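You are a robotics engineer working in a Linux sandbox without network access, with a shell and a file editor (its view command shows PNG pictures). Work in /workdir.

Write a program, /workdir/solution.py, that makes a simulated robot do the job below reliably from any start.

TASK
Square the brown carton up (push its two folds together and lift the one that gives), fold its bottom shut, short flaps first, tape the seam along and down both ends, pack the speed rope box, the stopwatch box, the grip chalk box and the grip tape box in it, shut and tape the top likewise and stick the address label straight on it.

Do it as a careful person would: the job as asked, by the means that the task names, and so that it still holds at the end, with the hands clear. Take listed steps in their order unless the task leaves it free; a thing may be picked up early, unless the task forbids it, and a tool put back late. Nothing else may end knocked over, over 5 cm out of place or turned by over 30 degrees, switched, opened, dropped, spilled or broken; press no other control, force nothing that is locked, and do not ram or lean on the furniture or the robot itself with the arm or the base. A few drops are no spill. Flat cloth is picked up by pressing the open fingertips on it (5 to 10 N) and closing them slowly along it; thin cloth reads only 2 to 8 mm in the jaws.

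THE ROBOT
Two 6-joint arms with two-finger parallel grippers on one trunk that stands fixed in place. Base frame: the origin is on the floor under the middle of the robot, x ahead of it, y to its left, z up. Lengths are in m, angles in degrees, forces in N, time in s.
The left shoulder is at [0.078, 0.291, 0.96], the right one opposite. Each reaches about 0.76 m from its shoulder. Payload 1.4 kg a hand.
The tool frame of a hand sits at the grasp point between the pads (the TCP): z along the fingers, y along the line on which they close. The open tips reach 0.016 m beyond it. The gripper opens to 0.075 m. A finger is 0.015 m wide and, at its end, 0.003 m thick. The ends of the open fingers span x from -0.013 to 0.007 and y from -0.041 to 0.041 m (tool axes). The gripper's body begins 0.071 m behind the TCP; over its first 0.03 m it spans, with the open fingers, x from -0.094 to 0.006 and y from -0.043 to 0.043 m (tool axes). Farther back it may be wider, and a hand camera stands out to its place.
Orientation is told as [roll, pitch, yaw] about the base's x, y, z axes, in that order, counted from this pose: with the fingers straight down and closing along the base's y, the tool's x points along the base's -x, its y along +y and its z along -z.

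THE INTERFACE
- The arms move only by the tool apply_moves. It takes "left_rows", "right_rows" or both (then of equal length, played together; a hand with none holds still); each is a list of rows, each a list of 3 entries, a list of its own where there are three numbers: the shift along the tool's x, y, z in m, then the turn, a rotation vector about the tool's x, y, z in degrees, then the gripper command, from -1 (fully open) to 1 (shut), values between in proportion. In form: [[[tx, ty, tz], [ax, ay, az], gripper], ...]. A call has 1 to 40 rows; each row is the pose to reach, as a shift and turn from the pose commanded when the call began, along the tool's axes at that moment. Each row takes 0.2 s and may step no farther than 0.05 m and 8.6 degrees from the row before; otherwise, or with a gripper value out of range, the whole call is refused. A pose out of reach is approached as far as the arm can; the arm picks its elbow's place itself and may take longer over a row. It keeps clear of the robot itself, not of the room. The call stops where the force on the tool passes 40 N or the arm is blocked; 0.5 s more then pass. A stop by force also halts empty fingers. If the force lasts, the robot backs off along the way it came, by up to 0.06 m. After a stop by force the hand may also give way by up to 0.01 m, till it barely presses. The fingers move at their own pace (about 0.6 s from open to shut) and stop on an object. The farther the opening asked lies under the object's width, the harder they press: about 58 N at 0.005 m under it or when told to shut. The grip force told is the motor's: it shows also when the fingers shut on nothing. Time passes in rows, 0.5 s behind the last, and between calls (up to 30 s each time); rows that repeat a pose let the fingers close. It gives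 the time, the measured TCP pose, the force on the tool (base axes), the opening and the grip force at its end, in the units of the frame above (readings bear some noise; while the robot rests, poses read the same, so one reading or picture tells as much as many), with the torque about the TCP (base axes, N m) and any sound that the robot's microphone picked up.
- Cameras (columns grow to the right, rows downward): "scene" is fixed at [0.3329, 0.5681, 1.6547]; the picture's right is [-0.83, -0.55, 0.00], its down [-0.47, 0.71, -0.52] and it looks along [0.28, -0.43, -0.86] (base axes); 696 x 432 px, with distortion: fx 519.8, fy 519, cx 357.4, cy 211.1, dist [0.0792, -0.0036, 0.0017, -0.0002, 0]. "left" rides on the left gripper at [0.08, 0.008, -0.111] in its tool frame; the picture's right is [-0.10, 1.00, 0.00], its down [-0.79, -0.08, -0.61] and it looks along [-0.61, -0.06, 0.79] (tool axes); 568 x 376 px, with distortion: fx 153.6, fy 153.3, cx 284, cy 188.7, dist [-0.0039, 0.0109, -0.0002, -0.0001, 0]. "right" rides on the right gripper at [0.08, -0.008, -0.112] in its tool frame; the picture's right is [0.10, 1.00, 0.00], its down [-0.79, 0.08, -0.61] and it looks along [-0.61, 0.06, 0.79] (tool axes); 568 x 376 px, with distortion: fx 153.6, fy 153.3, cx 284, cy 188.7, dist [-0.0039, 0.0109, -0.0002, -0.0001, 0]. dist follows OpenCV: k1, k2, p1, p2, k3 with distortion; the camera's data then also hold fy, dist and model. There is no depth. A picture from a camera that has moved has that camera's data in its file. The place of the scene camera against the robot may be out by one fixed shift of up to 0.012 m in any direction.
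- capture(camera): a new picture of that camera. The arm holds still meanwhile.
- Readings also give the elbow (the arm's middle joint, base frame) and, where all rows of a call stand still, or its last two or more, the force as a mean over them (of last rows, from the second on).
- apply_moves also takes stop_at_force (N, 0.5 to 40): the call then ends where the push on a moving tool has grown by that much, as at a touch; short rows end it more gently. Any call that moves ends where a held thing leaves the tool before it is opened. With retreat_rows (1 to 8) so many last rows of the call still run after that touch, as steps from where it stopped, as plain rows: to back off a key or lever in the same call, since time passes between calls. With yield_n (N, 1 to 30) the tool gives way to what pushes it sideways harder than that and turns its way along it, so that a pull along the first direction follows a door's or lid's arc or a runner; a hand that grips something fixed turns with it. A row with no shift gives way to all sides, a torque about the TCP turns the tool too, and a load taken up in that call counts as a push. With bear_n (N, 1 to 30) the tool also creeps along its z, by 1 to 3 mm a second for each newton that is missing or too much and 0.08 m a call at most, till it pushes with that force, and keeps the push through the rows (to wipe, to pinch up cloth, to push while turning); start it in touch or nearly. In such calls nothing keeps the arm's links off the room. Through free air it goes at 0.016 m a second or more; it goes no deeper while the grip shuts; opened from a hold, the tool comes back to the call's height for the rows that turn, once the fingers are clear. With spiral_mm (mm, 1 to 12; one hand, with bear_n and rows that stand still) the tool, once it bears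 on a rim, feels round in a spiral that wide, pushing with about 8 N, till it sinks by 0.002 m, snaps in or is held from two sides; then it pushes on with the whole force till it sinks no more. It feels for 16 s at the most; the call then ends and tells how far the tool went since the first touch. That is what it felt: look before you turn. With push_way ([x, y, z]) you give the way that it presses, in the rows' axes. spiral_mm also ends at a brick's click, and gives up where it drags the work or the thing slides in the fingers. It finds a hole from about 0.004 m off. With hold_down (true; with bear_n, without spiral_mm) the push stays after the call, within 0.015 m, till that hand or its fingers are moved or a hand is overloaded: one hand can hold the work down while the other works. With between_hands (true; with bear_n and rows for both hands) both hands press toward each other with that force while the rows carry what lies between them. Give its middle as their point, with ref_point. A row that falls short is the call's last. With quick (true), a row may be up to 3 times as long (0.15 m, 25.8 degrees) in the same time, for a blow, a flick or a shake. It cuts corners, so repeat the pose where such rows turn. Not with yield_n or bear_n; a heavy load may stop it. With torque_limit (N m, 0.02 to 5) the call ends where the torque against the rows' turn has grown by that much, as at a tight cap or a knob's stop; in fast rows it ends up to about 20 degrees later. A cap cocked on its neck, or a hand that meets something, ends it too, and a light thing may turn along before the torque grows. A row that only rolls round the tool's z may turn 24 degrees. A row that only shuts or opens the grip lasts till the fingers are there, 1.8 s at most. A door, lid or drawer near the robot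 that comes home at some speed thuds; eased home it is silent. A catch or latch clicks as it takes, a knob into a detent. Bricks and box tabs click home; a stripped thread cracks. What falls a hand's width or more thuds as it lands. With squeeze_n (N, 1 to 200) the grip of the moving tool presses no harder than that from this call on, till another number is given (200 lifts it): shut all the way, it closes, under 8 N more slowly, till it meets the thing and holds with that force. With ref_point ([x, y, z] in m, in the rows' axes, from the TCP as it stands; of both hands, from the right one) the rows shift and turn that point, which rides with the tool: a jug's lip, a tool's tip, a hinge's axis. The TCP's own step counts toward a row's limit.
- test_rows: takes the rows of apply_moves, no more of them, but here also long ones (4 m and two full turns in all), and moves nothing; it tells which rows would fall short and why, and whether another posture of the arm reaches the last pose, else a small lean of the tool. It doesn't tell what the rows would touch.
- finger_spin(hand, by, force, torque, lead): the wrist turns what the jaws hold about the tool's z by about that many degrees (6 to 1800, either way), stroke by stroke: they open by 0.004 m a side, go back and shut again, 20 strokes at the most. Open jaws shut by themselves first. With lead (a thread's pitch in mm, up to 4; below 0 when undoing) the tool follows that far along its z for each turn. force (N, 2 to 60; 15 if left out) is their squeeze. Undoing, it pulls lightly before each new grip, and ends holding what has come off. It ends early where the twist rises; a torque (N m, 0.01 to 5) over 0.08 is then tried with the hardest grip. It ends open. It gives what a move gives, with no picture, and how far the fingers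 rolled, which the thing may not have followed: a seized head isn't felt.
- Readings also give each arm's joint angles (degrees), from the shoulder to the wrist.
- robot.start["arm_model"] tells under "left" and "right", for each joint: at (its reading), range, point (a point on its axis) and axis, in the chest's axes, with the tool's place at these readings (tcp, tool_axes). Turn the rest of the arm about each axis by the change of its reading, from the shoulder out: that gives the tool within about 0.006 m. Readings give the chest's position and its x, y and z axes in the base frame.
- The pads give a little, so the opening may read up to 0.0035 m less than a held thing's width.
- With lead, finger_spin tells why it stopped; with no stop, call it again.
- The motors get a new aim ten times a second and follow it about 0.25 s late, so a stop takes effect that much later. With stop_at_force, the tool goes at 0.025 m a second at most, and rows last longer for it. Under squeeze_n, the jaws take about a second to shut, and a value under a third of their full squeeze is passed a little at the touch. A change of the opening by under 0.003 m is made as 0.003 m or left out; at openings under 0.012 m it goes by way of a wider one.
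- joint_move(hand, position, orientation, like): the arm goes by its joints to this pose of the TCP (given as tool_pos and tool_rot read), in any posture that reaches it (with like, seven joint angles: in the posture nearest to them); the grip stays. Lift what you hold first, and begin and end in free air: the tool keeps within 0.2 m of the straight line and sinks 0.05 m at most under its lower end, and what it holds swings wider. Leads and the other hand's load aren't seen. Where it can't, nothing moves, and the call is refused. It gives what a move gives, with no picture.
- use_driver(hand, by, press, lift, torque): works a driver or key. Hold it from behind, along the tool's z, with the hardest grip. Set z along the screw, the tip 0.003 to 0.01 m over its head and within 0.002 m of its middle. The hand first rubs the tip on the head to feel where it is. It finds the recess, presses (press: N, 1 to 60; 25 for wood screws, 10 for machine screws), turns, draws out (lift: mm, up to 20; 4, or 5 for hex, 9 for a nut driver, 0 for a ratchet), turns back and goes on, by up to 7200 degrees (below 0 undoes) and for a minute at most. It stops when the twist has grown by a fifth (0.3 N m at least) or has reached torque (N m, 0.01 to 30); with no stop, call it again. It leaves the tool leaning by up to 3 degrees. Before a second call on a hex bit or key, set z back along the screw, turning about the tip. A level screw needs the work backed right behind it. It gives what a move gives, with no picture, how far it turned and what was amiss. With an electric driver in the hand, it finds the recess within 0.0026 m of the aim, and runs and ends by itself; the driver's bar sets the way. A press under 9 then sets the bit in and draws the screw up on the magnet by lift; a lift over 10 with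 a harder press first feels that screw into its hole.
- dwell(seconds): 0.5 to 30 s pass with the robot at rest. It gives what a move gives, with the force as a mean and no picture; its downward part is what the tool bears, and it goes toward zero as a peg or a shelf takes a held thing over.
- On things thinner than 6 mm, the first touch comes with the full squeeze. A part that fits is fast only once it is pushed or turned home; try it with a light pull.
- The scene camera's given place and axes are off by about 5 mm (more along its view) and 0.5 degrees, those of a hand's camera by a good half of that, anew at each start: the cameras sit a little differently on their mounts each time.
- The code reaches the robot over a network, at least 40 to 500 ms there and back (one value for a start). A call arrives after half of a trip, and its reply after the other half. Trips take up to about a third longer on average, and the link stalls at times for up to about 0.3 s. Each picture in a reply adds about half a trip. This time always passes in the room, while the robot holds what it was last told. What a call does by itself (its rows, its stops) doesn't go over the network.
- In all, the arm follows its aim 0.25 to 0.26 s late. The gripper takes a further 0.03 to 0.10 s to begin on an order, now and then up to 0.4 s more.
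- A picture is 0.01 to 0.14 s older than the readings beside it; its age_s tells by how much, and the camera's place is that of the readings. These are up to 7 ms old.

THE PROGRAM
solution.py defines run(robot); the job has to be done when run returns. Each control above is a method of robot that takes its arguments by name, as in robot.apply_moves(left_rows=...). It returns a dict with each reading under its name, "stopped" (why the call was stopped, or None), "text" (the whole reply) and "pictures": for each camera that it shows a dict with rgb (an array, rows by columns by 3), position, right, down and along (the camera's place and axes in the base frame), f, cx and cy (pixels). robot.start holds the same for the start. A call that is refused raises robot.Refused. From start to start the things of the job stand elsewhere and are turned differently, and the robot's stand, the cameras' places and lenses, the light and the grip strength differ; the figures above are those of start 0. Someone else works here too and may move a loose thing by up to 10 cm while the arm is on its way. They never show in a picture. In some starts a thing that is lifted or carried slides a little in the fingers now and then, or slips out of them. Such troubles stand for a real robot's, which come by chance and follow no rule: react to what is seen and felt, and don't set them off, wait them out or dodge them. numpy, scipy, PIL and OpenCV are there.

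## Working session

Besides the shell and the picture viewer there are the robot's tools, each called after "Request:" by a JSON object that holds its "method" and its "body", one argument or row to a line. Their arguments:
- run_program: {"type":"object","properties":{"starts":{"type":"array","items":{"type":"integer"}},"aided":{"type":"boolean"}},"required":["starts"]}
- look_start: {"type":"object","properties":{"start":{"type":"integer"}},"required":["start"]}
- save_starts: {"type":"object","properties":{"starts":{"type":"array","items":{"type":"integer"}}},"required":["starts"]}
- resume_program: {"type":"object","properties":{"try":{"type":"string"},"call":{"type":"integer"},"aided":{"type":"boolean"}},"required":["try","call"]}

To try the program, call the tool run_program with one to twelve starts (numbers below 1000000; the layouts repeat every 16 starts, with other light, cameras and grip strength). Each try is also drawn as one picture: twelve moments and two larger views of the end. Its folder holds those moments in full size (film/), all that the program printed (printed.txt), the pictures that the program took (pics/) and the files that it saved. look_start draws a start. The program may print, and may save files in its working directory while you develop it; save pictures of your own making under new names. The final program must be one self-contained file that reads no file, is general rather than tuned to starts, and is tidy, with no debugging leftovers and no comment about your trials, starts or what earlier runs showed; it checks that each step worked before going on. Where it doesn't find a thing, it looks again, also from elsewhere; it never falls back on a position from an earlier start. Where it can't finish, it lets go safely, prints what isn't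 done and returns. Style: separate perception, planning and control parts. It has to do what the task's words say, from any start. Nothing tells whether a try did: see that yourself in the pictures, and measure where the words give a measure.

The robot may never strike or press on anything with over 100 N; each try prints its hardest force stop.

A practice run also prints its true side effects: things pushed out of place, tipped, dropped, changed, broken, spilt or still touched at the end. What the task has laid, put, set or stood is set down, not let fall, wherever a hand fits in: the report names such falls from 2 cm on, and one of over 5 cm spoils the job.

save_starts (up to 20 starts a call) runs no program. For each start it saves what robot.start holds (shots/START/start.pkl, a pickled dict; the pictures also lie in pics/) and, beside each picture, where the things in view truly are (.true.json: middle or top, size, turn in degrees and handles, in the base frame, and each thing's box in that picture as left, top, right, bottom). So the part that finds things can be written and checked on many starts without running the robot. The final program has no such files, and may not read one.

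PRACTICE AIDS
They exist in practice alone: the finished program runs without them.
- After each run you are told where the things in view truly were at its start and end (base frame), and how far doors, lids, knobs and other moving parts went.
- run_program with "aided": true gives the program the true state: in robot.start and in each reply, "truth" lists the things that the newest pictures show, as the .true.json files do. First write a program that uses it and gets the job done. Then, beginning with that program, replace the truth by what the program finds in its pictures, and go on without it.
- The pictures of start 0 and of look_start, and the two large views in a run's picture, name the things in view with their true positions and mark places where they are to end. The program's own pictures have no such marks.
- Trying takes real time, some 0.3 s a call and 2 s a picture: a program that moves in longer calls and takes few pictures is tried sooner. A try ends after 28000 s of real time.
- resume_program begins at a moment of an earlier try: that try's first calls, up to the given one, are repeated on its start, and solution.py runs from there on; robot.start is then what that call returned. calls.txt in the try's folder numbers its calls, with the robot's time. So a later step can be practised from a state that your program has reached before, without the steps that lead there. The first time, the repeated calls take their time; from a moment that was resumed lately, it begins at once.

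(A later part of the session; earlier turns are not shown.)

```bash
cd /workdir; wc -l dev/src/*; cat dev/src/05_models*
```

```text
   251 dev/src/00_geometry.py
   345 dev/src/05_models.py
   355 dev/src/08_seeing.py
   173 dev/src/10_calibration.py
   114 dev/src/12_tracking.py
   423 dev/src/20_gestures.py
   266 dev/src/25_planning.py
   243 dev/src/30_control.py
   317 dev/src/35_worker.py
   999 dev/src/40_skills.py
    21 dev/src/60_job.py
  3507 total


# =====================================================================================
# Models: the shapes of the things, and of the robot among them
# =====================================================================================

TABLE, MAT = 0.72, 0.722
MAT_SIZE = vec(0.30, 0.42, 0.002)
CORNERS = np.array([(x, y, z) for x in (-1, 1) for y in (-1, 1) for z in (-1, 1)], float)
EDGES = np.array([(a, b) for b in range(8) for a in range(b) if abs(CORNERS[a] - CORNERS[b]).sum() == 2])


class Block:
    """A cuboid of one material."""

    def __init__(self, pose, size, material=None):
        self.pose, self.half, self.material = pose, np.asarray(size, float) / 2, material

    def corners(self):
        return self.pose.at(CORNERS * self.half)

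    def lines(self):
        return self.corners()[EDGES]

    def inner_points(self, step):
        counts = np.maximum(1, np.round(2 * self.half / step)).astype(int)
        grid = np.meshgrid(*[(2 * np.arange(n) + 1) / n - 1 for n in counts])
        return self.pose.at(np.stack(grid, -1).reshape(-1, 3) * self.half)


class Disc(Block):
    """A cylinder about its z axis."""

    RIM = np.array([(1.005 * cosd(a), 1.005 * sind(a), 1) for a in range(0, 361, 15)])

    def lines(self):
        rim = self.pose.at(self.RIM * self.half)
        return np.stack([rim[:-1], rim[1:]], 1)

    def inner_points(self, step):
        points = super().inner_points(step)
        return points[np.linalg.norm(self.pose.local(points)[:, :2], axis=1) < self.half[0]]


class Blocks:
    """Many blocks, arranged for measuring distances and casting rays."""

    def __init__(self, blocks):
        self.R = np.array([b.pose.R for b in blocks]).reshape(-1, 3, 3)
        self.p = np.array([b.pose.p for b in blocks]).reshape(-1, 1, 3)
        self.half = np.array([b.half for b in blocks]).reshape(-1, 1, 3)
        self.round = np.array([isinstance(b, Disc) for b in blocks], bool)

    def distances(self, points):
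        """From each block (rows) to each point (columns); negative inside."""
        local = (points - self.p) @ self.R
        local[self.round, :, 0] = np.linalg.norm(local[self.round, :, :2], axis=-1)
        local[self.round, :, 1] = 0
        beyond = abs(local) - self.half
        return np.linalg.norm(np.maximum(beyond, 0), axis=-1) + np.minimum(beyond.max(-1), 0)

    def hits(self, origin, rays):
        """How far along each unit ray (columns) each block (rows) begins."""
        o, d = (origin - self.p) @ self.R, rays @ self.R + 1e-12
        near, far = (-np.sign(d) * self.half - o) / d, (np.sign(d) * self.half - o) / d
        for k in np.flatnonzero(self.round):
            a, b = (d[k, :, :2] ** 2).sum(1), d[k, :, :2] @ o[k, 0, :2]
            square = b * b - a * ((o[k, 0, :2] ** 2).sum() - self.half[k, 0, 0] ** 2)
            root = np.sign(square) * np.sqrt(abs(square))
            near[k, :, :2], far[k, :, :2] = ((-b - root) / a)[:, None], ((-b + root) / a)[:, None]
        near, far = near.max(-1), far.min(-1)
        return np.where((near < far) & (near > 0), near, np.inf)


class Thing:
    """Something with a pose; its blocks follow from that. What is carried has some PLAY along and about the tool's axes."""

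    SUPPORT = 0.3  # the share of its edges that pictures must show for it to count as found
    form = 0  # the way in which it lies

    def __init__(self, pose):
        self.pose = pose

    def but(self, **changes):
        other = copy.copy(self)
        other.__dict__.update(changes)
        return other

    def varied(self, x, y, yaw):
        return self.but(pose=Pose(self.pose.p + (x, y, 0), rz(yaw) @ self.pose.R))

    def put(self, x, y, yaw):
        return self.varied(x - self.pose.p[0], y - self.pose.p[1], yaw - self.pose.yaw)

    def other_forms(self):
        """How else it may be found lying."""
        return []

    def other_shapes(self):
        """How it may have been deformed where it stands."""
        return []

    def freedoms(self):
        """By about how much each argument of `varied` may be off."""
        return 0.008, 0.008, 5

    def hull(self):
        """Blocks that cover all of it."""
        return self.blocks()

    def marks(self):
        """Blocks whose colours it shows from every side."""
        return self.blocks()

    def corners(self):
        return np.vstack([block.corners() for block in self.blocks()])

    def footing(self):
        """The points that have to stand over the table."""
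        return self.pose.p[None]


class Mat(Thing):
    SUPPORT = 0.2

    def blocks(self):
        return [Block(self.pose, MAT_SIZE, "mat")]


class Box(Thing):
    """One of the goods. Its size is given as it lies: length, width, height."""

    KINDS = {"speed rope box": ("orange", vec(0.15, 0.048, 0.036)), "grip chalk box": ("green", vec(0.07, 0.052, 0.036)),
             "grip tape box": ("purple", vec(0.09, 0.046, 0.034)), "stopwatch box": ("blue", vec(0.085, 0.056, 0.028))}
    FORMS = np.array([(0, 1, 2), (0, 2, 1), (1, 2, 0)])  # flat, on its side, on its end
    CENTRE_OF_MASS, WEIGHT, PLAY = FREE, 1.1, (0.005, 0.001, 0.005, 1, 6, 1)

    def __init__(self, name, pose):
        super().__init__(pose)
        self.name = name
        self.colour, self.size = self.KINDS[name]

    @property
    def squeeze(self):
        """The thin card gives from about 22 N on. The long box is held off its middle, and needs the most."""
        return 19 if self.size[0] > 0.1 else 14

    def other_forms(self):
        def toppled(form, size):
            turn = 90 if {form, self.form} == {0, 2} else 0
            return self.but(form=form, size=size, pose=self.pose @ Pose((size[2] - self.size[2]) / 2 * Z, rz(turn)))

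        sizes = self.KINDS[self.name][1][self.FORMS]
        return [toppled(form, size) for form, size in enumerate(sizes) if form != self.form and size[2] < 0.1]

    def stands_on_end(self):
        return self.form == 2

    def on_the_mat(self):
        return self.pose.p[2] - self.size[2] / 2 > MAT - 0.001

    def blocks(self):
        return [Block(self.pose, self.size, self.colour)]


class Gun(Thing):
    """The tape gun: x from the handle toward the roller, z along the axis of its roll."""

    HEIGHT, SUPPORT = TABLE + 0.029, 0.2
    ROLLER, CENTRE_OF_MASS, WEIGHT = vec(0.141, -0.05, 0), vec(0.02, 0, -0.005), 4.5
    PLAY = 0.004, 0.001, 0.002, 0.7, 5, 0.7
    PARTS = [(Block, (-0.0855, -0.0177, -0.0005), (0.127, 0.02, 0.028), "red"),
             (Disc, (0.038, 0.0085, 0.001), (0.108, 0.108, 0.048), "tape"),
             (Disc, (0.038, 0.0085, 0.002), (0.074, 0.074, 0.048), "red"),
             (Block, (0.141, -0.05, 0.001), (0.026, 0.026, 0.048), "tape")]

    def blocks(self):
        return [kind(self.pose @ Pose(place), size, material) for kind, place, size, material in self.PARTS]

    def hull(self):
        return self.blocks() + [Block(self.pose @ Pose((0.1, -0.02, -0.003), rz(-35)), (0.09, 0.05, 0.052))]


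class Label(Thing):
    """The address label: x along its long side."""

    SIZE, PLAY = vec(0.085, 0.06, 0.0004), (0.003, 0.003, 0.003, 4, 4, 2)

    def blocks(self):
        return [Block(self.pose, self.SIZE, "white")]


class Feeder(Thing):
    """The label feeder with its label: x points away from the side on which the label stands out."""

    SIZE, SUPPORT = vec(0.107, 0.117, 0.073), 0.15

    def label(self):
        return Label(self.pose @ Pose((-0.045, 0, self.SIZE[2] / 2 + 0.001)))

    def blocks(self):
        return [Block(self.pose, self.SIZE, "dark")] + self.label().blocks()

    def marks(self):
        return [Block(self.pose @ Pose((-0.05, 0, -0.012)), (0.004, 0.115, 0.048), "dark")] + self.label().blocks()


class Placard(Thing):
    """The leaning sheet with the instructions, seen from the middle of its foot. It is known by its brown drawings."""

    DRAWINGS = [(0.153, 0.22), (0.05, 0.228), (-0.052, 0.23), (-0.152, 0.23), (0.153, 0.138), (0.053, 0.14), (-0.05, 0.13),
                (0.11, 0.052), (-0.1, 0.046)]

    def blocks(self):
        return [Block(self.pose @ Pose(FREE, ry(30)) @ Pose((0, y, z)), (0.002, 0.05, 0.05), "drawing") for y, z in self.DRAWINGS]

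    def hull(self):
        return [Block(self.pose @ Pose(FREE, ry(30)) @ Pose((0.01, 0, 0.152)), (0.03, 0.43, 0.31))]


class Carton(Thing):
    """The carton, seen from the middle of its walls: x along the long walls, z toward the end that is worked on.

    Walls and flaps count 0 (+x, short), 1 (+y, long), 2 (-x, short), 3 (-y, long). `shear` is the angle between the
    walls (90: square); a flap's angle is 0 in line with its wall and 90 when shut."""

    LENGTH, WIDTH, FLAP, BOARD = 0.202, 0.152, 0.075, 0.0037
    HINGE = (0.044, 0.048, 0.044, 0.048)
    FLOOR, WEIGHT = -0.043, 0.9
    taped = False

    def __init__(self, pose, shear=90.0, upper=(0, 0, 0, 0), lower=(0, 0, 0, 0)):
        super().__init__(pose)
        self.shear, self.upper, self.lower = shear, tuple(upper), tuple(lower)

    @classmethod
    def lying(cls, x, y, yaw, shear):
        """The carton on its long wall, with the flaps of the bottom toward its frame's -y."""
        return cls(Pose((x, y, MAT + 0.002 + cls.WIDTH / 2 * sind(shear)), rz(yaw) @ rx(90)), shear)

    def hinge(self, wall):
        """The frame of an upper flap's hinge: x along it, y inward, z up the wall."""
        across = vec(cosd(self.shear), sind(self.shear), 0)
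        middle = [X * self.LENGTH, across * self.WIDTH, -X * self.LENGTH, -across * self.WIDTH][wall] / 2
        return self.pose @ Pose(middle + Z * self.HINGE[wall], rz([self.shear, 180, 180 + self.shear, 0][wall]))

    def sheared(self, shear, wall):
        """With another shear, and this wall where it is."""
        other = self.but(shear=shear)
        return other.but(pose=self.pose + (self.hinge(wall).p - other.hinge(wall).p))

    def folded(self, angles):
        """With the upper flaps that are named by their walls at these angles."""
        return self.but(upper=tuple(angles.get(wall, angle) for wall, angle in enumerate(self.upper)))

    @property
    def heading(self):
        """The yaw of its long walls, unless it lies on one of them."""
        return atand(-self.pose.R[0, 1], self.pose.R[1, 1])

    def stands(self):
        return bool(self.pose.R[2, 2] > 0.9)

    def varied(self, x, y, yaw, shear=0, *bends):
        bent = self.folded({wall: self.upper[wall] + bend for wall, bend in enumerate(bends)})
        return Thing.varied(bent.sheared(self.shear + shear, 3) if shear else bent, x, y, yaw)

    def limp(self):
        """Whether it is an open tube, which may shear."""
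        return self.shear > 15 and max(self.lower + self.upper[1::2]) < 20 and min(self.upper[::2]) < 60

    def freedoms(self):
        return (0.008, 0.008, 5, 6 if self.limp() else 1.5) + (0.1 if self.taped else 2,) * 4

    def other_shapes(self):
        shapes = [self.sheared(np.clip(self.shear + change, 4, 140), 3)
                  for change in (-36, -26, -16, -8, 8, 16, 26, 36) if self.limp()]
        return shapes + [shape.varied(*(self.hinge(1).p - shape.hinge(1).p)[:2], 0) for shape in shapes]

    def loose_flaps(self):
        """The ranges in which the upper flaps may be found."""
        return dict.fromkeys(range(4), (-70, 90)) if self.stands() and not self.taped else {}

    def likely_upsets(self):
        """Itself, and how it may lie after a mishap."""
        if abs(self.pose.R[2, 1]) > 0.9:
            return [self] + [self.sheared(shear, 3) for shear in (3.4, 25, 40, 55, 70, 82)]
        return [self]

    def footing(self):
        return np.vstack([wall.corners() for wall in self.blocks()[:4]])

    def surrounds(self, point):
        """Whether it stands on a shut bottom, and the point lies over that."""
        within = abs(self.pose.local(point)[:2]) < (self.LENGTH / 2, self.WIDTH / 2)
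        return self.stands() and min(self.lower) > 80 and within.all()

    def span(self, wall):
        return self.LENGTH if wall % 2 else self.WIDTH

    def flap(self, wall, angle, end=1):
        turned = Pose(Z * self.HINGE[wall] * (end - 1), ry(90 - 90 * end) @ rx(-angle))
        size = self.span(wall) - 0.008, self.BOARD, self.FLAP
        return Block(self.hinge(wall) @ turned @ Pose(Z * self.FLAP / 2), size, "card")

    def blocks(self):
        walls = [Block(self.hinge(k) @ Pose(-Z * self.HINGE[k]), (self.span(k), self.BOARD, 2 * self.HINGE[k]), "card")
                 for k in range(4)]
        return (walls + [self.flap(k, angle) for k, angle in enumerate(self.upper)]
                + [self.flap(k, angle, -1) for k, angle in enumerate(self.lower)])


TRUNK = Block(Pose((0, 0, 0.75)), (0.2, 0.53, 0.16))
FINGER_BALLS = np.array([(0, 0.001, 0.012, 0.005), (-0.004, 0.003, 0.0, 0.009), (-0.01, 0.005, -0.018, 0.013),
                         (-0.008, 0.009, -0.04, 0.014), (-0.03, 0.009, -0.04, 0.014), (-0.01, 0.013, -0.062, 0.015),
                         (-0.052, 0.013, -0.062, 0.015)])
BODY_BALLS = np.array([(x, y, -0.087, 0.018) for x in (-0.08, -0.044, -0.01) for y in (-0.043, -0.014, 0.014, 0.043)]
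                      + [(0.085, y, -0.122, 0.026) for y in (-0.008, 0.008)]
                      + [(-0.044, 0, -0.125, 0.034), (-0.08, 0, -0.165, 0.032), (0.035, 0, -0.125, 0.015)])


def placed(balls, pose):
    """Balls are rows of x, y, z and radius."""
    return np.column_stack([pose.at(balls[:, :3]), balls[:, 3]])


def arm_balls(arm, angles, opening):
    """Balls that cover the fingers, the hand, the forearm and (the last five) the upper arm."""
    (shoulder, elbow, wrist, cuff), tool = arm.chain(angles)
    finger, steps = FINGER_BALLS + (0, opening / 2, 0, 0), np.linspace(0, 1, 6)[:, None]
    links = np.vstack([cuff, (cuff + wrist) / 2, wrist + steps * (elbow - wrist), elbow + steps[1:] * (shoulder - elbow)])
    return np.vstack([placed(np.vstack([finger, finger * (1, -1, 1, 1), BODY_BALLS]), tool),
                      np.column_stack([links, [0.042] * 8 + [0.05] * 5])])


def thing_balls(thing):
    """Balls that about cover a thing."""
    rows = []
    for block in thing.hull():
        radius = max(block.half.min(), 0.012)
        points = block.inner_points(1.5 * radius)
        rows.append(np.column_stack([points, np.full(len(points), radius if block.half.min() > 0.005 else 0.005)]))
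        if not isinstance(block, Disc):
            rows.append(np.column_stack([block.corners(), np.zeros(8)]))
    return np.vstack(rows)
```

```bash
cd /workdir; cat dev/src/35_worker*
```

```text
# =====================================================================================
# Control: going about, looking, taking and setting down
# =====================================================================================

# Joint angles for the survey, the same for both arms, and what is added to them from round to round.
SURVEY = [(5, 10, 85, 80, 90, 0), (-20, 35, 75, 60, 55, 10), (-15, 15, 115, 25, 110, -35), (0, -10, 130, 55, 65, -45),
          (15, 45, 55, 80, 80, -85), (28, 20, 100, 75, 100, -10), (20, 35, 90, 35, 85, 45), (5, 45, 65, 75, 120, 80),
          (-25, 10, 115, 65, 125, -10), (-5, 55, 40, 85, 85, -15), (15, -15, 120, 75, 90, 10), (-15, 10, 85, 65, 90, 0)]
SURVEY_CHANGES = [(0, 0, 0, 0, 0, 0), (-3, -3, -3, -2, -8, 12), (-2, -5, 0, -6, 8, -12)]


class Cargo:
    """A thing in the jaws, in the tool's frame, with the opening that it gave and the place that it was taken from."""

    def __init__(self, name, origin, grasp, width):
        self.name, self.origin, self.width = name, origin, width
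        self.thing = origin.but(pose=grasp.inverse())

    @property
    def grasp(self):
        return self.thing.pose.inverse()


class Worker:
    """Joins eyes, plans and hands, and keeps what is known of the things."""

    def __init__(self, robot):
        self.hands, self.things = Hands(robot), {}
        self.planner = Planner(self.hands.arms, self.things)
        self.cargo, self.pinching, self.homes, self.packed = {}, set(), {}, {}
        self.fumbled = set()
        self.lens, self.neutral = {}, {}

    @property
    def carton(self):
        return self.things["carton"]

    def idle(self, hand):
        return hand not in self.cargo and hand not in self.pinching and not self.hands.push[hand].any()

    def until(self, done, act, what, tries=3):
        """Acts until it is seen to be done; picks itself up after mishaps."""
        for _ in range(tries):
            if done():
                return
            try:
                act()
            except Failed as mishap:
                print(f"While trying to {what}: {mishap}")
                self.recover()
        if not done():
            raise Failed(f"could not {what}")

    def recover(self):
        """Takes the hands off all but what they still carry, and looks at the carton and at all that they may have moved."""
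        dropped, places = [], [self.hands.pose(hand).p for hand in HANDS if self.hands.pose(hand).p[2] < 0.88]
        beside = [name for name in ("tape gun", *Box.KINDS)
                  if self.things.get(name) and any(np.linalg.norm(self.things[name].pose.p - place) < 0.18 for place in places)]
        for hand in sorted(("right", "left"), key=self.pinching.__contains__):
            if hand in self.cargo and not self.holds(hand):
                cargo, tool = self.cargo[hand], self.hands.pose(hand)
                dropped.append(cargo.name)
                self.release(hand, cargo.origin.put(*tool.at(cargo.thing.pose.p)[:2], (tool @ cargo.thing.pose).yaw))
            with contextlib.suppress(Failed):
                self.back_off(hand)
        with contextlib.suppress(Failed):
            self.look("carton", *self.carton.likely_upsets(), flaps=self.carton.loose_flaps())
        for name in dropped:
            thing = self.things[name]
            if isinstance(thing, Box) and self.carton.surrounds(thing.pose.p):
                self.stow(thing.but(pose=thing.pose + 0.008 * Z))
                with contextlib.suppress(Failed):
                    self.look_inside()
            else:
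                self.find_dropped(name, thing)
        for name in beside:
            self.find_dropped(name, self.things[name])

    def back_off(self, hand):
        hands = self.hands
        hands.move(hand, Way(push=FREE))
        hands.relieve(hand)
        if hand not in self.cargo:
            hands.load[hand] = None
            self.pinching.discard(hand)
            if hands.opening(hand) > 0.001:
                hands.set_jaws(hand, min(WIDE, hands.opening(hand) + 0.012))
        tool = hands.target(hand)
        if tool.p[2] < 0.98:
            hands.move(hand, Way(tool) + (0.05 * Z - 0.03 * tool.R[:, 2]), speed=0.06)

    # ---- free motion

    def limbs(self):
        hands = self.hands
        return {hand: Limb(hands.arms[hand], hands.aim[hand],
                           hands.jaws[hand] if hand not in self.cargo else self.cargo[hand].width,
                           thing_balls(self.cargo[hand].thing) if hand in self.cargo else NOTHING) for hand in HANDS}

    def go(self, **ways):
        """Takes the hands through free air to these waypoints; an idle hand makes room."""
        hands = self.hands
        goals = {hand: hands.reach(hand, way.pose_for(hands.arms[hand])) for hand, way in ways.items()}
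        limbs = self.limbs()
        plan, slack = self.planner.routes(limbs, goals)
        for hand in set(HANDS) - set(ways):
            crowded = apart(limbs[hand].balls(), limbs[OTHER[hand]].at(goals[OTHER[hand]]).balls()) < 0.12
            if (slack < 0 or crowded) and self.idle(hand) and abs(limbs[hand].angles - PARK).max() > 1:
                roomy = self.planner.routes(limbs, {hand: PARK, **goals})
                plan, slack = roomy if roomy[1] > min(slack, 0) - 0.005 else (plan, slack)
        if slack < -0.035:
            raise Failed("there is no free way for the hands")
        for hand, postures in plan:
            path = [Way(hands.arms[hand].tool(posture), push=FREE) for posture in postures]
            jaws = ways[hand].jaws if hand in ways and hand not in self.cargo else None
            hands.move(hand, *path, Way(jaws=jaws), curved=True, speed=0.12 if hand in self.cargo else 0.2, spin=40, rest=2)

    def take_posture(self, **postures):
        self.go(**{hand: Way(self.hands.arms[hand].tool(posture)) for hand, posture in postures.items()})

    def park(self, *hands):
        self.take_posture(**dict.fromkeys(hands, PARK))

    # ---- looking

    def survey(self):
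        """Looks at the table from many postures, calibrates the arms and finds all things; looks again while one is missing."""
        hands, views = self.hands, []
        for change in SURVEY_CHANGES:
            for posture in np.add(SURVEY, change):
                hands.follow(speed=0.2, spin=40, rest=4, curved=True,
                             **{hand: [hands.arms[hand].tool(posture)] for hand in HANDS})
                views += [hands.picture(hand) for hand in HANDS]
            self.stock(views)
            missing = [name for name in ("carton", "mat", "tape gun", "label feeder", *Box.KINDS) if not self.things.get(name)]
            if not missing:
                return
        raise Failed(f"the {missing[0]} is nowhere to be seen")

    def stock(self, views):
        for view in views:
            self.lens[view.name] = copy.copy(view)
            self.lens[view.name].clear_to = np.where(view.hidden, 0, 9).astype(np.float32)
        for hand in HANDS:
            self.neutral[hand] = np.median(np.vstack([view.table_tints() for view in views if view.name == hand]), 0)
        for view in views:
            view.balance(self.neutral[view.name])
        self.things.update(take_stock(self.hands.arms, views))
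        for hand in HANDS:
            self.hands.aim_at_rest(hand)

    def picture(self, hand):
        view = self.hands.picture(hand)
        view.balance(self.neutral[hand], hulls(self.in_sight(None)))
        return view

    def view(self, hand, points, hiding, earlier=(), facing=None):
        """A picture of these points; an idle hand first goes where it sees them well, and otherwise than the earlier views."""
        if self.idle(hand):
            limbs = self.limbs()
            posture = self.planner.lookout(limbs[hand], limbs[OTHER[hand]], self.lens[hand], points, hiding,
                                           [view.pose.p for view in earlier], facing)
            if posture is not limbs[hand].angles:
                self.take_posture(**{hand: posture})
        return self.picture(hand)

    def in_sight(self, name):
        """All other things that may hide the named one."""
        held = [cargo.thing.but(pose=self.hands.pose(hand) @ cargo.thing.pose)
                for hand, cargo in self.cargo.items() if cargo.name != name]
        return self.planner.others(name) + held + [box.but(pose=self.carton.pose @ box.pose) for box in self.packed.values()]

    def look(self, name, *guesses, hands=HANDS, views=(), flaps=None):
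        """Finds a thing anew, at one of the guesses or around the first, and looks again from elsewhere until it has."""
        guesses, views, earlier = guesses or (self.things[name],), list(views), []
        self.things[name] = guesses[0]
        for extent, turns in ((0.12, 30), (0.12, 30), (0.2, 90), (0.35, 180)):
            known = self.in_sight(name)
            if not views or extent > 0.12:
                idle = [hand for hand in hands if self.idle(hand)]
                for hand in [*hands, *idle * (len(idle) < len(hands))]:
                    views.append(self.view(hand, guesses[0].corners(), hulls(known), earlier + views))
            found = recognise(guesses, views, known, extent, turns, flaps or {})
            if found:
                self.things[name] = found
                return found
            if extent > 0.12:
                hands = HANDS
            else:
                earlier, views = earlier + views, []
        raise Failed(f"the {name} is nowhere to be seen")

    def confirm(self, name, *hands):
        """Makes sure, from where the hands are about to take hold, that the thing has not been moved."""
        before, poses = self.things[name], [self.hands.target(hand) for hand in hands]
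        found = self.look(name, hands=hands, views=[self.picture(hand) for hand in hands])
        distance, angle = found.pose.gap(before.pose)
        if distance > 0.015 or angle > 10:
            raise Failed(f"the {name} has been moved")
        if any(pose.gap(self.hands.target(hand))[0] > 0.001 for hand, pose in zip(hands, poses)):
            self.go(**{hand: Way(pose) for hand, pose in zip(hands, poses)})
        return found

    def check_cargo(self, hand, views):
        """Takes over how the thing lies in the jaws, and returns the grasp."""
        cargo = self.cargo[hand]
        found = fit_in_hand(cargo.thing, self.hands.pose(hand), views, hulls(self.in_sight(cargo.name)))
        if not self.holds(hand):
            raise Failed(f"the {cargo.name} has slipped out of the fingers")
        cargo.thing = found or cargo.thing
        return cargo.grasp

    def sees_tape(self):
        """Whether the tape is seen to run along the seam and well down both end walls."""
        carton, hiding = self.carton, hulls(self.in_sight("carton"))
        views = [self.view(hand, tape_track(carton, stretch)[0].reshape(-1, 3), hiding, facing=carton.pose.R @ facing)
                 for hand, stretch, facing in (("right", (0.105, 0.15), X), ("left", (-0.15, 0.1), unit(Z - X)))]
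        return bare_length(self.look("carton", views=views), views, hiding) < 0.012

    def look_inside(self):
        """Finds out, from above, how the packed boxes lie; looks elsewhere for the last one if it is not among them."""
        self.go(right=Packing(self.carton).way_out()[-1])
        views = [self.picture("right"), self.view("left", self.carton.corners(), [])]
        carton = self.look("carton", hands=["left"], views=views)
        self.packed = fit_contents(carton, views[0], self.packed)
        name, box = [*self.packed.items()][-1]
        if box.filled < 0.15:
            del self.packed[name]
            self.find_dropped(name, self.homes[name].put(*carton.pose.at(box.pose.p)[:2], box.pose.yaw))

    def find_dropped(self, name, guess):
        """Looks for a thing that has got loose; a box that lies in the carton counts as packed."""
        with contextlib.suppress(Failed):
            self.look(name, guess)
        if isinstance(guess, Box) and self.carton.surrounds(self.things[name].pose.p):
            self.stow(self.things[name])

    def finish(self):
        """Sets down whatever is still held, and takes the hands clear."""
        for hand in HANDS:
            with contextlib.suppress(Failed):
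                if not self.idle(hand):
                    self.back_off(hand)
                if hand in self.cargo:
                    self.put_back(hand)
        with contextlib.suppress(Failed):
            self.park(*HANDS)

    # ---- taking and setting down

    def holds(self, hand):
        """A label is too thin to be felt."""
        return self.hands.opening(hand) > 0.5 * self.cargo[hand].width - 0.002

    def descend(self, hand, pose, back, within=0.002):
        """Brings the hand exactly to a pose, from this far back."""
        hands = self.hands
        hands.move(hand, Way(pose) + back, rest=2)
        hands.settle(hand, within=within)
        hands.move(hand, pose, speed=0.05, rest=2)
        if -hands.lag(hand) @ unit(back) > 0.008 or np.linalg.norm(hands.lag(hand)) > 0.016:
            raise Failed("the fingers met something")

    def pick(self, hand, name, grasp, width, squeeze, back=Z):
        """Takes hold of a thing; the grasp is a waypoint in its frame."""
        self.go(**{hand: Way(self.things[name].pose @ grasp.pose, grasp.jaws) + 0.09 * back})
        thing = self.confirm(name, hand)
        self.descend(hand, thing.pose @ grasp.pose, 0.04 * back, 0.006 if isinstance(thing, Box) else 0.002)
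        opening = self.hands.grip(hand, squeeze)
        if not width - 0.008 < opening < width + 0.012:
            raise Failed(f"the fingers did not get hold of the {name}")
        self.homes.setdefault(name, thing)
        self.cargo[hand], self.things[name] = Cargo(name, thing, grasp.pose, opening), None
        self.hands.load[hand] = thing.WEIGHT, grasp.pose.local(thing.CENTRE_OF_MASS)

    def release(self, hand, thing):
        self.things[self.cargo.pop(hand).name], self.hands.load[hand] = thing, None

    def stow(self, box):
        """From now on the box belongs to the carton's contents."""
        self.packed[box.name], self.things[box.name] = box.but(pose=self.carton.pose.inverse() @ box.pose), None

    def set_down(self, hand, thing, jaws):
        """Lowers what the hand holds from just above this place, lets go of it and rises."""
        hands, pose = self.hands, thing.pose @ self.cargo[hand].grasp
        hands.lower(hand, Way(pose + 0.002 * Z))
        self.release(hand, thing)
        hands.move(hand, hands.target(hand) - 0.002 * Z, Way(jaws=jaws), rest=4)
        hands.move(hand, Way(hands.target(hand)) + 0.07 * Z)

    def carry(self, hand, thing, jaws):
        """Carries what the hand holds to this place, low over the table, and sets it down."""
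        self.hands.shift(hand, 0.03 * Z)
        self.go(**{hand: Way(thing.pose @ self.cargo[hand].grasp) + 0.03 * Z})
        self.set_down(hand, thing, jaws)

    def put_back(self, hand):
        self.carry(hand, self.cargo[hand].origin, min(WIDE, self.cargo[hand].width + 0.03))

    def pinch(self, hand, pose, back, jaws=0.05, squeeze=30):
        """Takes hold of a flap at this pose, coming from so far back."""
        way = Way(pose, jaws)
        self.go(**{hand: way + (back + max(0, 0.05 - back[2]) * Z)})
        self.hands.move(hand, way + back, way, speed=0.06, rest=2)
        self.close_on_flap(hand, squeeze)

    def close_on_flap(self, hand, squeeze, widest=0.01):
        self.pinching.add(hand)
        if not 0.001 < self.hands.grip(hand, squeeze) < widest:
            raise Failed("the fingers did not get hold of the flap")

    def unpinch(self, hand, away, openings=(0.015, 0.03)):
        self.hands.move(hand, *[Way(jaws=opening, push=FREE) for opening in openings], rest=2)
        self.pinching.discard(hand)
        self.hands.shift(hand, away, speed=0.08)
```

```bash
cd /workdir; sed -n 1,330p dev/src/40_skills*
```

```text
# =====================================================================================
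# The job: moving the carton about
# =====================================================================================

UPSIDE_DOWN = MAT + 0.124
SHUT_FLAPS = dict.fromkeys(range(4), 90)
ASIDE = 0.061
SEALING_TURNS = 0, -5, 5, -10, 10


def mat_front(worker):
    return worker.things["mat"].pose.p[0] - MAT_SIZE[0] / 2


def mat_right(worker):
    return worker.things["mat"].pose.p[1] - MAT_SIZE[1] / 2


def bring(worker, wish, needs, move, turns=(0,), content=0.8):
    """Moves the carton, by move(worker, goal), until it stands about as well for needs(carton) as it can."""
    planner = worker.planner
    if planner.merit("carton", worker.carton, needs) > content:
        return
    goal = planner.station("carton", wish, needs, turns)
    best = planner.merit("carton", goal, needs)

    def there():
        distance, angle = worker.carton.pose.gap(goal.pose)
        close, near = distance < 0.012 and angle < 3, distance < 0.03 and angle < 7
        return close or near and planner.merit("carton", worker.carton, needs) > best - 0.25

    try:
        worker.until(there, lambda: move(worker, goal), "move the carton", 5)
    except Failed:
        if planner.merit("carton", worker.carton, needs) < min(0, best - 0.5):
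            raise


def glide_poses(worker, goal):
    """The carton's poses, closely spaced, on a free way to its goal."""
    path = [worker.carton.pose] + worker.planner.glide("carton", worker.carton, goal)
    return [a.blend(b, t) for a, b in zip(path, path[1:]) for t in np.linspace(0, 1, 2 + int(a.gap(b)[1] / 6))[1:]]


def drag_flat(worker, goal):
    """Slides the flat carton under two fingertips, through 30 degrees at the most."""
    hands, start = worker.hands, worker.carton.pose
    poses = [pose for pose in glide_poses(worker, goal) if start.gap(pose)[1] < 31]
    across = rz(wrap(start.yaw - poses[-1].yaw) / 2) @ Y
    spots = {hand: start.local(start.p + 0.003 * Z - 0.085 * side * across) for hand, side in SIDE.items()}

    def pressing(pose, before=None):
        pulls = {hand: pose.at(spot) - (before or pose).at(spot) for hand, spot in spots.items()}
        return {hand: fingertip_on(hand, pose.at(spots[hand]), 2.2 * pull / (np.linalg.norm(pull) + 0.001) - 4 * Z)
                for hand, pull in pulls.items()}

    worker.go(**shifted(pressing(start), 0.09 * Z))
    worker.confirm("carton", *HANDS)
    hands.together(shifted(pressing(start), 0.01 * Z), pressing(start), speed=0.06, rest=2)
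    for before, pose in zip([start] + poses, poses):
        hands.together(pressing(before.blend(pose, 0.1), before), pressing(pose, before), speed=0.05, rest=0)
    hands.together(pressing(poses[-1]), shifted(pressing(poses[-1]), FREE), shifted(pressing(poses[-1]), 0.09 * Z), speed=0.08)
    worker.look("carton", worker.carton.but(pose=poses[-1]), worker.carton)


def farthest_hold(worker, goal, holds):
    """The first of those holds that take the carton farthest toward its goal, and the carton's poses on that way."""
    arms, carton, path = worker.hands.arms, worker.carton, glide_poses(worker, goal)

    def within_reach(hold):
        def reached(pose):
            ways = hold(carton.but(pose=pose))
            return all(arms[hand].reaches(way.pose + rise * Z) > -3 for hand, way in ways.items() for rise in (0, 0.01))
        return list(itertools.takewhile(reached, [carton.pose] + path))[1:]

    hold = max(holds, key=lambda hold: len(within_reach(hold)))
    if not within_reach(hold):
        raise Failed("the carton is out of reach")
    return hold, within_reach(hold)


def tow(worker, goal, holds, weight):
    """Draws the open carton by a flap, and takes some of its weight off the mat."""
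    hands, carton = worker.hands, worker.carton
    hold, poses = farthest_hold(worker, goal, holds)
    (hand, way), = hold(carton).items()
    if hand not in worker.pinching:
        worker.pinch(hand, way.pose, 0.06 * Z, squeeze=50 if weight > Carton.WEIGHT else 30)
    worker.park(OTHER[hand])
    grasp, lift = carton.pose.inverse() @ hands.target(hand), 0.004 * Z * (weight > 0)
    hands.load[hand] = weight, grasp.local(FREE) * (weight <= Carton.WEIGHT)
    hands.move(hand, *[Way(pose @ grasp + lift, push=FREE) for pose in [carton.pose] + poses], speed=0.05, spin=20)
    hands.load[hand] = None
    hands.move(hand, poses[-1] @ grasp, rest=2)
    worker.things["carton"] = carton.but(pose=poses[-1])
    worker.unpinch(hand, 0.06 * Z)
    worker.look("carton", worker.carton, carton)


def tow_upright(worker, goal):
    tow(worker, goal, TOWING_HOLDS, 2 if worker.packed else Carton.WEIGHT)


def take_by_the_sides(worker, hold):
    """Brings both fingertips to the walls; hold(share of the force, gap) gives their waypoints."""
    hands = worker.hands
    worker.go(**shifted(hold(0, 0.04), 0.05 * Z))
    hands.together(hold(0, 0.015), speed=0.08)
    hands.together(hold(0, 0), hold(1, 0), speed=0.04, rest=2)


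def leave_the_sides(worker, hold):
    worker.hands.load.update(left=None, right=None)
    worker.hands.together(hold(1, 0), hold(0.55, 0), hold(0, 0), shifted(hold(0, 0.03), FREE), speed=0.035)
    worker.hands.together(shifted(hold(0, 0.05), 0.06 * Z))


def slide_by_the_sides(worker, goal):
    """Shifts the shut carton between two fingertips; more lightly if an arm has been taken for blocked."""
    hands, carton = worker.hands, worker.carton
    hold, poses = farthest_hold(worker, goal, SLIDING_HOLDS)
    weight = carton.WEIGHT + sum(box.WEIGHT for box in worker.packed.values())

    def holding(pose, share, gap):
        return hold(carton.but(pose=pose), share * 0.8 ** min(2, hands.times_blocked), gap)

    take_by_the_sides(worker, functools.partial(holding, carton.pose))
    hands.load.update(left=(weight / 2, TIP), right=(weight / 2, TIP))
    hands.together(*[holding(pose + 0.005 * Z, 1, 0) for pose in [carton.pose] + poses], speed=0.05, spin=20)
    worker.things["carton"] = carton.but(pose=poses[-1])
    leave_the_sides(worker, functools.partial(holding, poses[-1]))
    worker.look("carton", worker.carton, carton)


# =====================================================================================
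# The job: moving the boxes about
# =====================================================================================

def box_at(worker, name, x, y, yaw):
    box = worker.things[name]
    return box.but(pose=Pose((x, y, MAT + box.size[2] / 2), rz(yaw)))


def drag_box(worker, name, spot):
    """Draws a box that cannot be gripped where it lies toward a spot, with a fingertip on its top. One on its end lies down."""
    hands, box, plan = worker.hands, worker.things[name], worker.planner.drag(name, spot)
    if not plan:
        raise Failed(f"the {name} is out of reach")
    hand, touch, goal = plan
    back, shift = 0.04 * Z - 0.04 * (box.pose @ touch).R[:, 2], goal.pose.p - box.pose.p
    worker.go(**{hand: Way(box.pose @ touch, SHUT) + back})
    touch = Way(worker.confirm(name, hand).pose @ touch, SHUT)
    hands.move(hand, touch + 0.01 * Z, touch.pushing(-4 * Z), speed=0.05, rest=2)
    hands.move(hand, Way(push=2.5 * unit(shift) - 4 * Z), touch.pose + shift, Way(push=FREE), speed=0.03)
    hands.move(hand, touch + (shift + 0.015 * Z), touch + (shift + back))
    worker.look(name, goal, box, hands=[hand])


def ferry(worker, name, spot):
    """Moves a box to this spot if one grasp will do for it, and else nearer. An awkward grasp that failed is not tried again."""
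    planner, box = worker.planner, worker.things[name]
    holds = planner.box_holds(name)
    if not holds or box.stands_on_end() or name in worker.fumbled and holds[0][0] < 0.6 and planner.drag(name, spot):
        worker.fumbled.discard(name)
        return drag_box(worker, name, spot)

    def needs(hand, grasp):
        return lambda there: ([there], [{hand: Way(there.pose @ grasp.pose, grasp.jaws)}])

    def nearer(hand):
        grasp = next(grasp for _, holder, grasp in holds if holder == hand)
        x, y, _ = box.pose.blend(spot.pose, min(1, 0.24 / (box.pose.gap(spot.pose)[0] + 0.001))).p
        return hand, grasp, planner.station(name, box_at(worker, name, x, y, box.pose.yaw), needs(hand, grasp),
                                            (0, -20, 20, -40, 40), 0.18)

    for _, hand, grasp in holds:
        goal = max((spot, spot.varied(0, 0, 180)), key=lambda there: planner.merit(name, there, needs(hand, grasp)))
        if abs(grasp.pose.R[1, 1]) > 0.999 and planner.merit(name, goal, needs(hand, grasp)) > 0.4:
            break
    else:
        hand, grasp, goal = min(map(nearer, sorted({hand for _, hand, _ in holds})),
                                key=lambda move: move[2].pose.gap(spot.pose)[0])
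    worker.fumbled.add(name)
    worker.pick(hand, name, grasp, box.size[1], box.squeeze)
    worker.carry(hand, goal, grasp.jaws)
    worker.fumbled.discard(name)
    worker.look(name, hands=[hand], views=[worker.picture(hand)])


def shift_box(worker, name, spot, will_do, tries):
    """Ferries a box toward spot() until will_do(box)."""
    def done():
        box = worker.things[name]
        return name in worker.packed or box and not box.stands_on_end() and will_do(box)

    worker.until(done, lambda: worker.put_back(*worker.cargo) if worker.cargo else ferry(worker, name, spot()),
                 f"move the {name}", tries)


def make_room(worker, wish, needs, turns):
    """Moves boxes to the left if they keep the carton from a good place, or would be hard to reach behind it."""
    planner, middle = worker.planner, worker.things["mat"].pose.p[1]

    def at_hand(box):
        return box.pose.p[1] > middle and (box.pose.p[1] > 0.05 or any(hold[1] == "left" for hold in planner.box_holds(box.name)))

    behind = [name for name in Box.KINDS if not at_hand(worker.things[name])]
    for names in [behind] + [behind + [name] for name in Box.KINDS if name not in behind] + [list(Box.KINDS)]:
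        place = planner.without(*names).station("carton", wish, needs, turns)
        if planner.without(*names).merit("carton", place, needs) > 0.65:
            break
    room = planner.room_for(*needs(place))

    def aside(box):
        return [box], [{"left": Way(box.pose @ box_grasp(box, 0, 0.02, 0), WIDE, loose=True)}], room + (0, 0, 0, 0.01)

    def spot(name):
        x, y, _ = worker.things[name].pose.p
        wish = box_at(worker, name, np.clip(x, 0.36, 0.52), max(y + 0.08, middle + 0.3), 0)
        return planner.station(name, wish, aside, (0, 30, -30, 60, -60, 90), 0.18)

    def will_do(box):
        return at_hand(box) and clearance(room, Blocks(box.hull())) > 0.01

    for name in names:
        with contextlib.suppress(Failed):
            shift_box(worker, name, functools.partial(spot, name), will_do, 5)
        if worker.cargo:
            worker.put_back(*worker.cargo)


# =====================================================================================
# The job: squaring the carton up and standing it on its head
# =====================================================================================

def squaring_needs(carton):
    tube = carton.sheared(80, 3)
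    first, second = Squaring(carton), Squaring(tube)
    alone = [{"right": second.overbending(135)}, {"right": Erecting(tube, tube).approach()[0]}]
    return [carton, carton.sheared(130, 3)], [first.around(True), first.raising(75), second.raising(95), *alone]


def take_by_the_folds(worker):
    """The right fingertip feels for the mat, but only skims it on its way to the fold: pressed down, it would jam."""
    hands = worker.hands
    worker.go(**shifted(Squaring(worker.carton).around(), 0.12 * Z))
    carton = worker.confirm("carton", *HANDS)
    squaring = Squaring(carton)
    hands.together(shifted(squaring.around(), 0.015 * Z))
    hands.settle(*HANDS)
    hands.together(shifted(squaring.around(), -0.002 * Z), squaring.around(pressed=True), speed=0.03, rest=2)
    squaring = Squaring(carton.but(pose=carton.pose - (0.007 + hands.lag("left") @ squaring.along) * squaring.along))
    skimming = squaring.fold(squaring.start) + np.clip(0.001 - hands.lag("right")[2], -0.002, 0) * squaring.flat * Z
    hands.move("right", Way(push=FREE), skimming, squaring.fold(squaring.start, -Z), speed=0.03, rest=2)
    return squaring


def lead_fold(hands, squaring, start, goal, force=4.0, rest=1):
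    shears = np.linspace(start, goal, 2 + int(abs(goal - start) / 4))[1:]
    hands.together(*[squaring.raising(shear, force) for shear in shears], speed=0.04, rest=rest)
    if np.linalg.norm(hands.lag("right")) > 0.028:
        raise Failed("the fingers slipped off the folds")


def leave_the_fold(hands, squaring, start, goal):
    hands.move("right", *[squaring.fold(shear, gap=0.003) for shear in np.linspace(start, goal, 10)[1:]], speed=0.04)
    hands.move("right", Way(hands.target("right"), 0.045) + (0.02 * squaring.along + 0.03 * Z))


def break_open(worker):
    """While the carton only tilts and does not open, the fingertips stay as far apart as they were."""
    hands, squaring = worker.hands, take_by_the_folds(worker)
    lead, flat = functools.partial(lead_fold, hands, squaring), squaring.FLAT

    def span():
        return np.linalg.norm(hands.pose("left").at(TIP) - hands.pose("right").at(TIP))

    hands.together(*[squaring.raising(flat, force) for force in np.arange(2, 9, 0.5)], speed=0.04)
    for force in (15, 21, 27):
        lead(flat, flat, 9)
        squaring.floor -= (hands.lag("left") + hands.lag("right")) @ squaring.along / 2 * squaring.along
        lead(flat, flat, 9)
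        wide = span()
        lead(flat, 10, 9)
        lead(10, 10, force, rest=3)
        lead(10, 38, force)
        if span() < wide - 0.01:
            lead(38, 78)
            leave_the_fold(hands, squaring, 78, 35)
            break
        lead(38, flat, 8)
    else:
        lead(flat, flat, 0)
    hands.move("left", Way(push=FREE), squaring.stop(0.03) + 0.05 * Z)
    worker.look("carton", *worker.carton.sheared(30, 3).likely_upsets())


def overbend_folds(worker):
    """The creases keep more than half of their greatest bend."""
    hands, squaring = worker.hands, take_by_the_folds(worker)
    for start, goal in itertools.pairwise(np.linspace(squaring.start, 95, 3)):
        lead_fold(hands, squaring, start, goal)
    hands.move("right", squaring.overbending(100), speed=0.04, rest=3)
    hands.move("left", Way(push=FREE), squaring.stop(0.06) + 0.07 * Z, squaring.stop(0.16) + 0.18 * Z)
    hands.move("right", *[squaring.overbending(shear) for shear in np.linspace(100, 136, 8)[1:]], speed=0.04, rest=6)
    leave_the_fold(hands, squaring, 136, 88)
    worker.look("carton", *worker.carton.sheared(80, 3).likely_upsets())


def creasing_needs(lying, standing):
    erecting = Erecting(lying, standing)
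    moments = [{"right": way} for way in erecting.ways()[2::2]]
    for hand, side in SIDE.items():
        holder = Way(side_pinch(standing, OTHER[hand], 2 + side), SHUT)
        moments += [{hand: short_flap_push(standing, hand, aside).way(angle, 0, *off), OTHER[hand]: holder}
                    for aside, angle, *off in ((0, 0, 0.06, 0.04), (ASIDE, 5), (ASIDE, 45), (0, 60), (0, 140))]
    return [standing, erecting.tilted(33, 1, 0)], moments


def stand_on_its_head(worker):
    hands, lying = worker.hands, worker.carton
    wish = Carton(Pose((max(0.455, mat_front(worker) + 0.075), -0.06, UPSIDE_DOWN), rz(-90)), lying.shear)
    standing = worker.planner.station("carton", wish, functools.partial(creasing_needs, lying), (0, -8, 8, 16))
    erecting = Erecting(lying, standing)
    worker.park("left")
    worker.go(right=erecting.approach()[0])
    hands.move("right", *erecting.approach()[1:], speed=0.05, rest=2)
    worker.close_on_flap("right", 8, 0.045)
```

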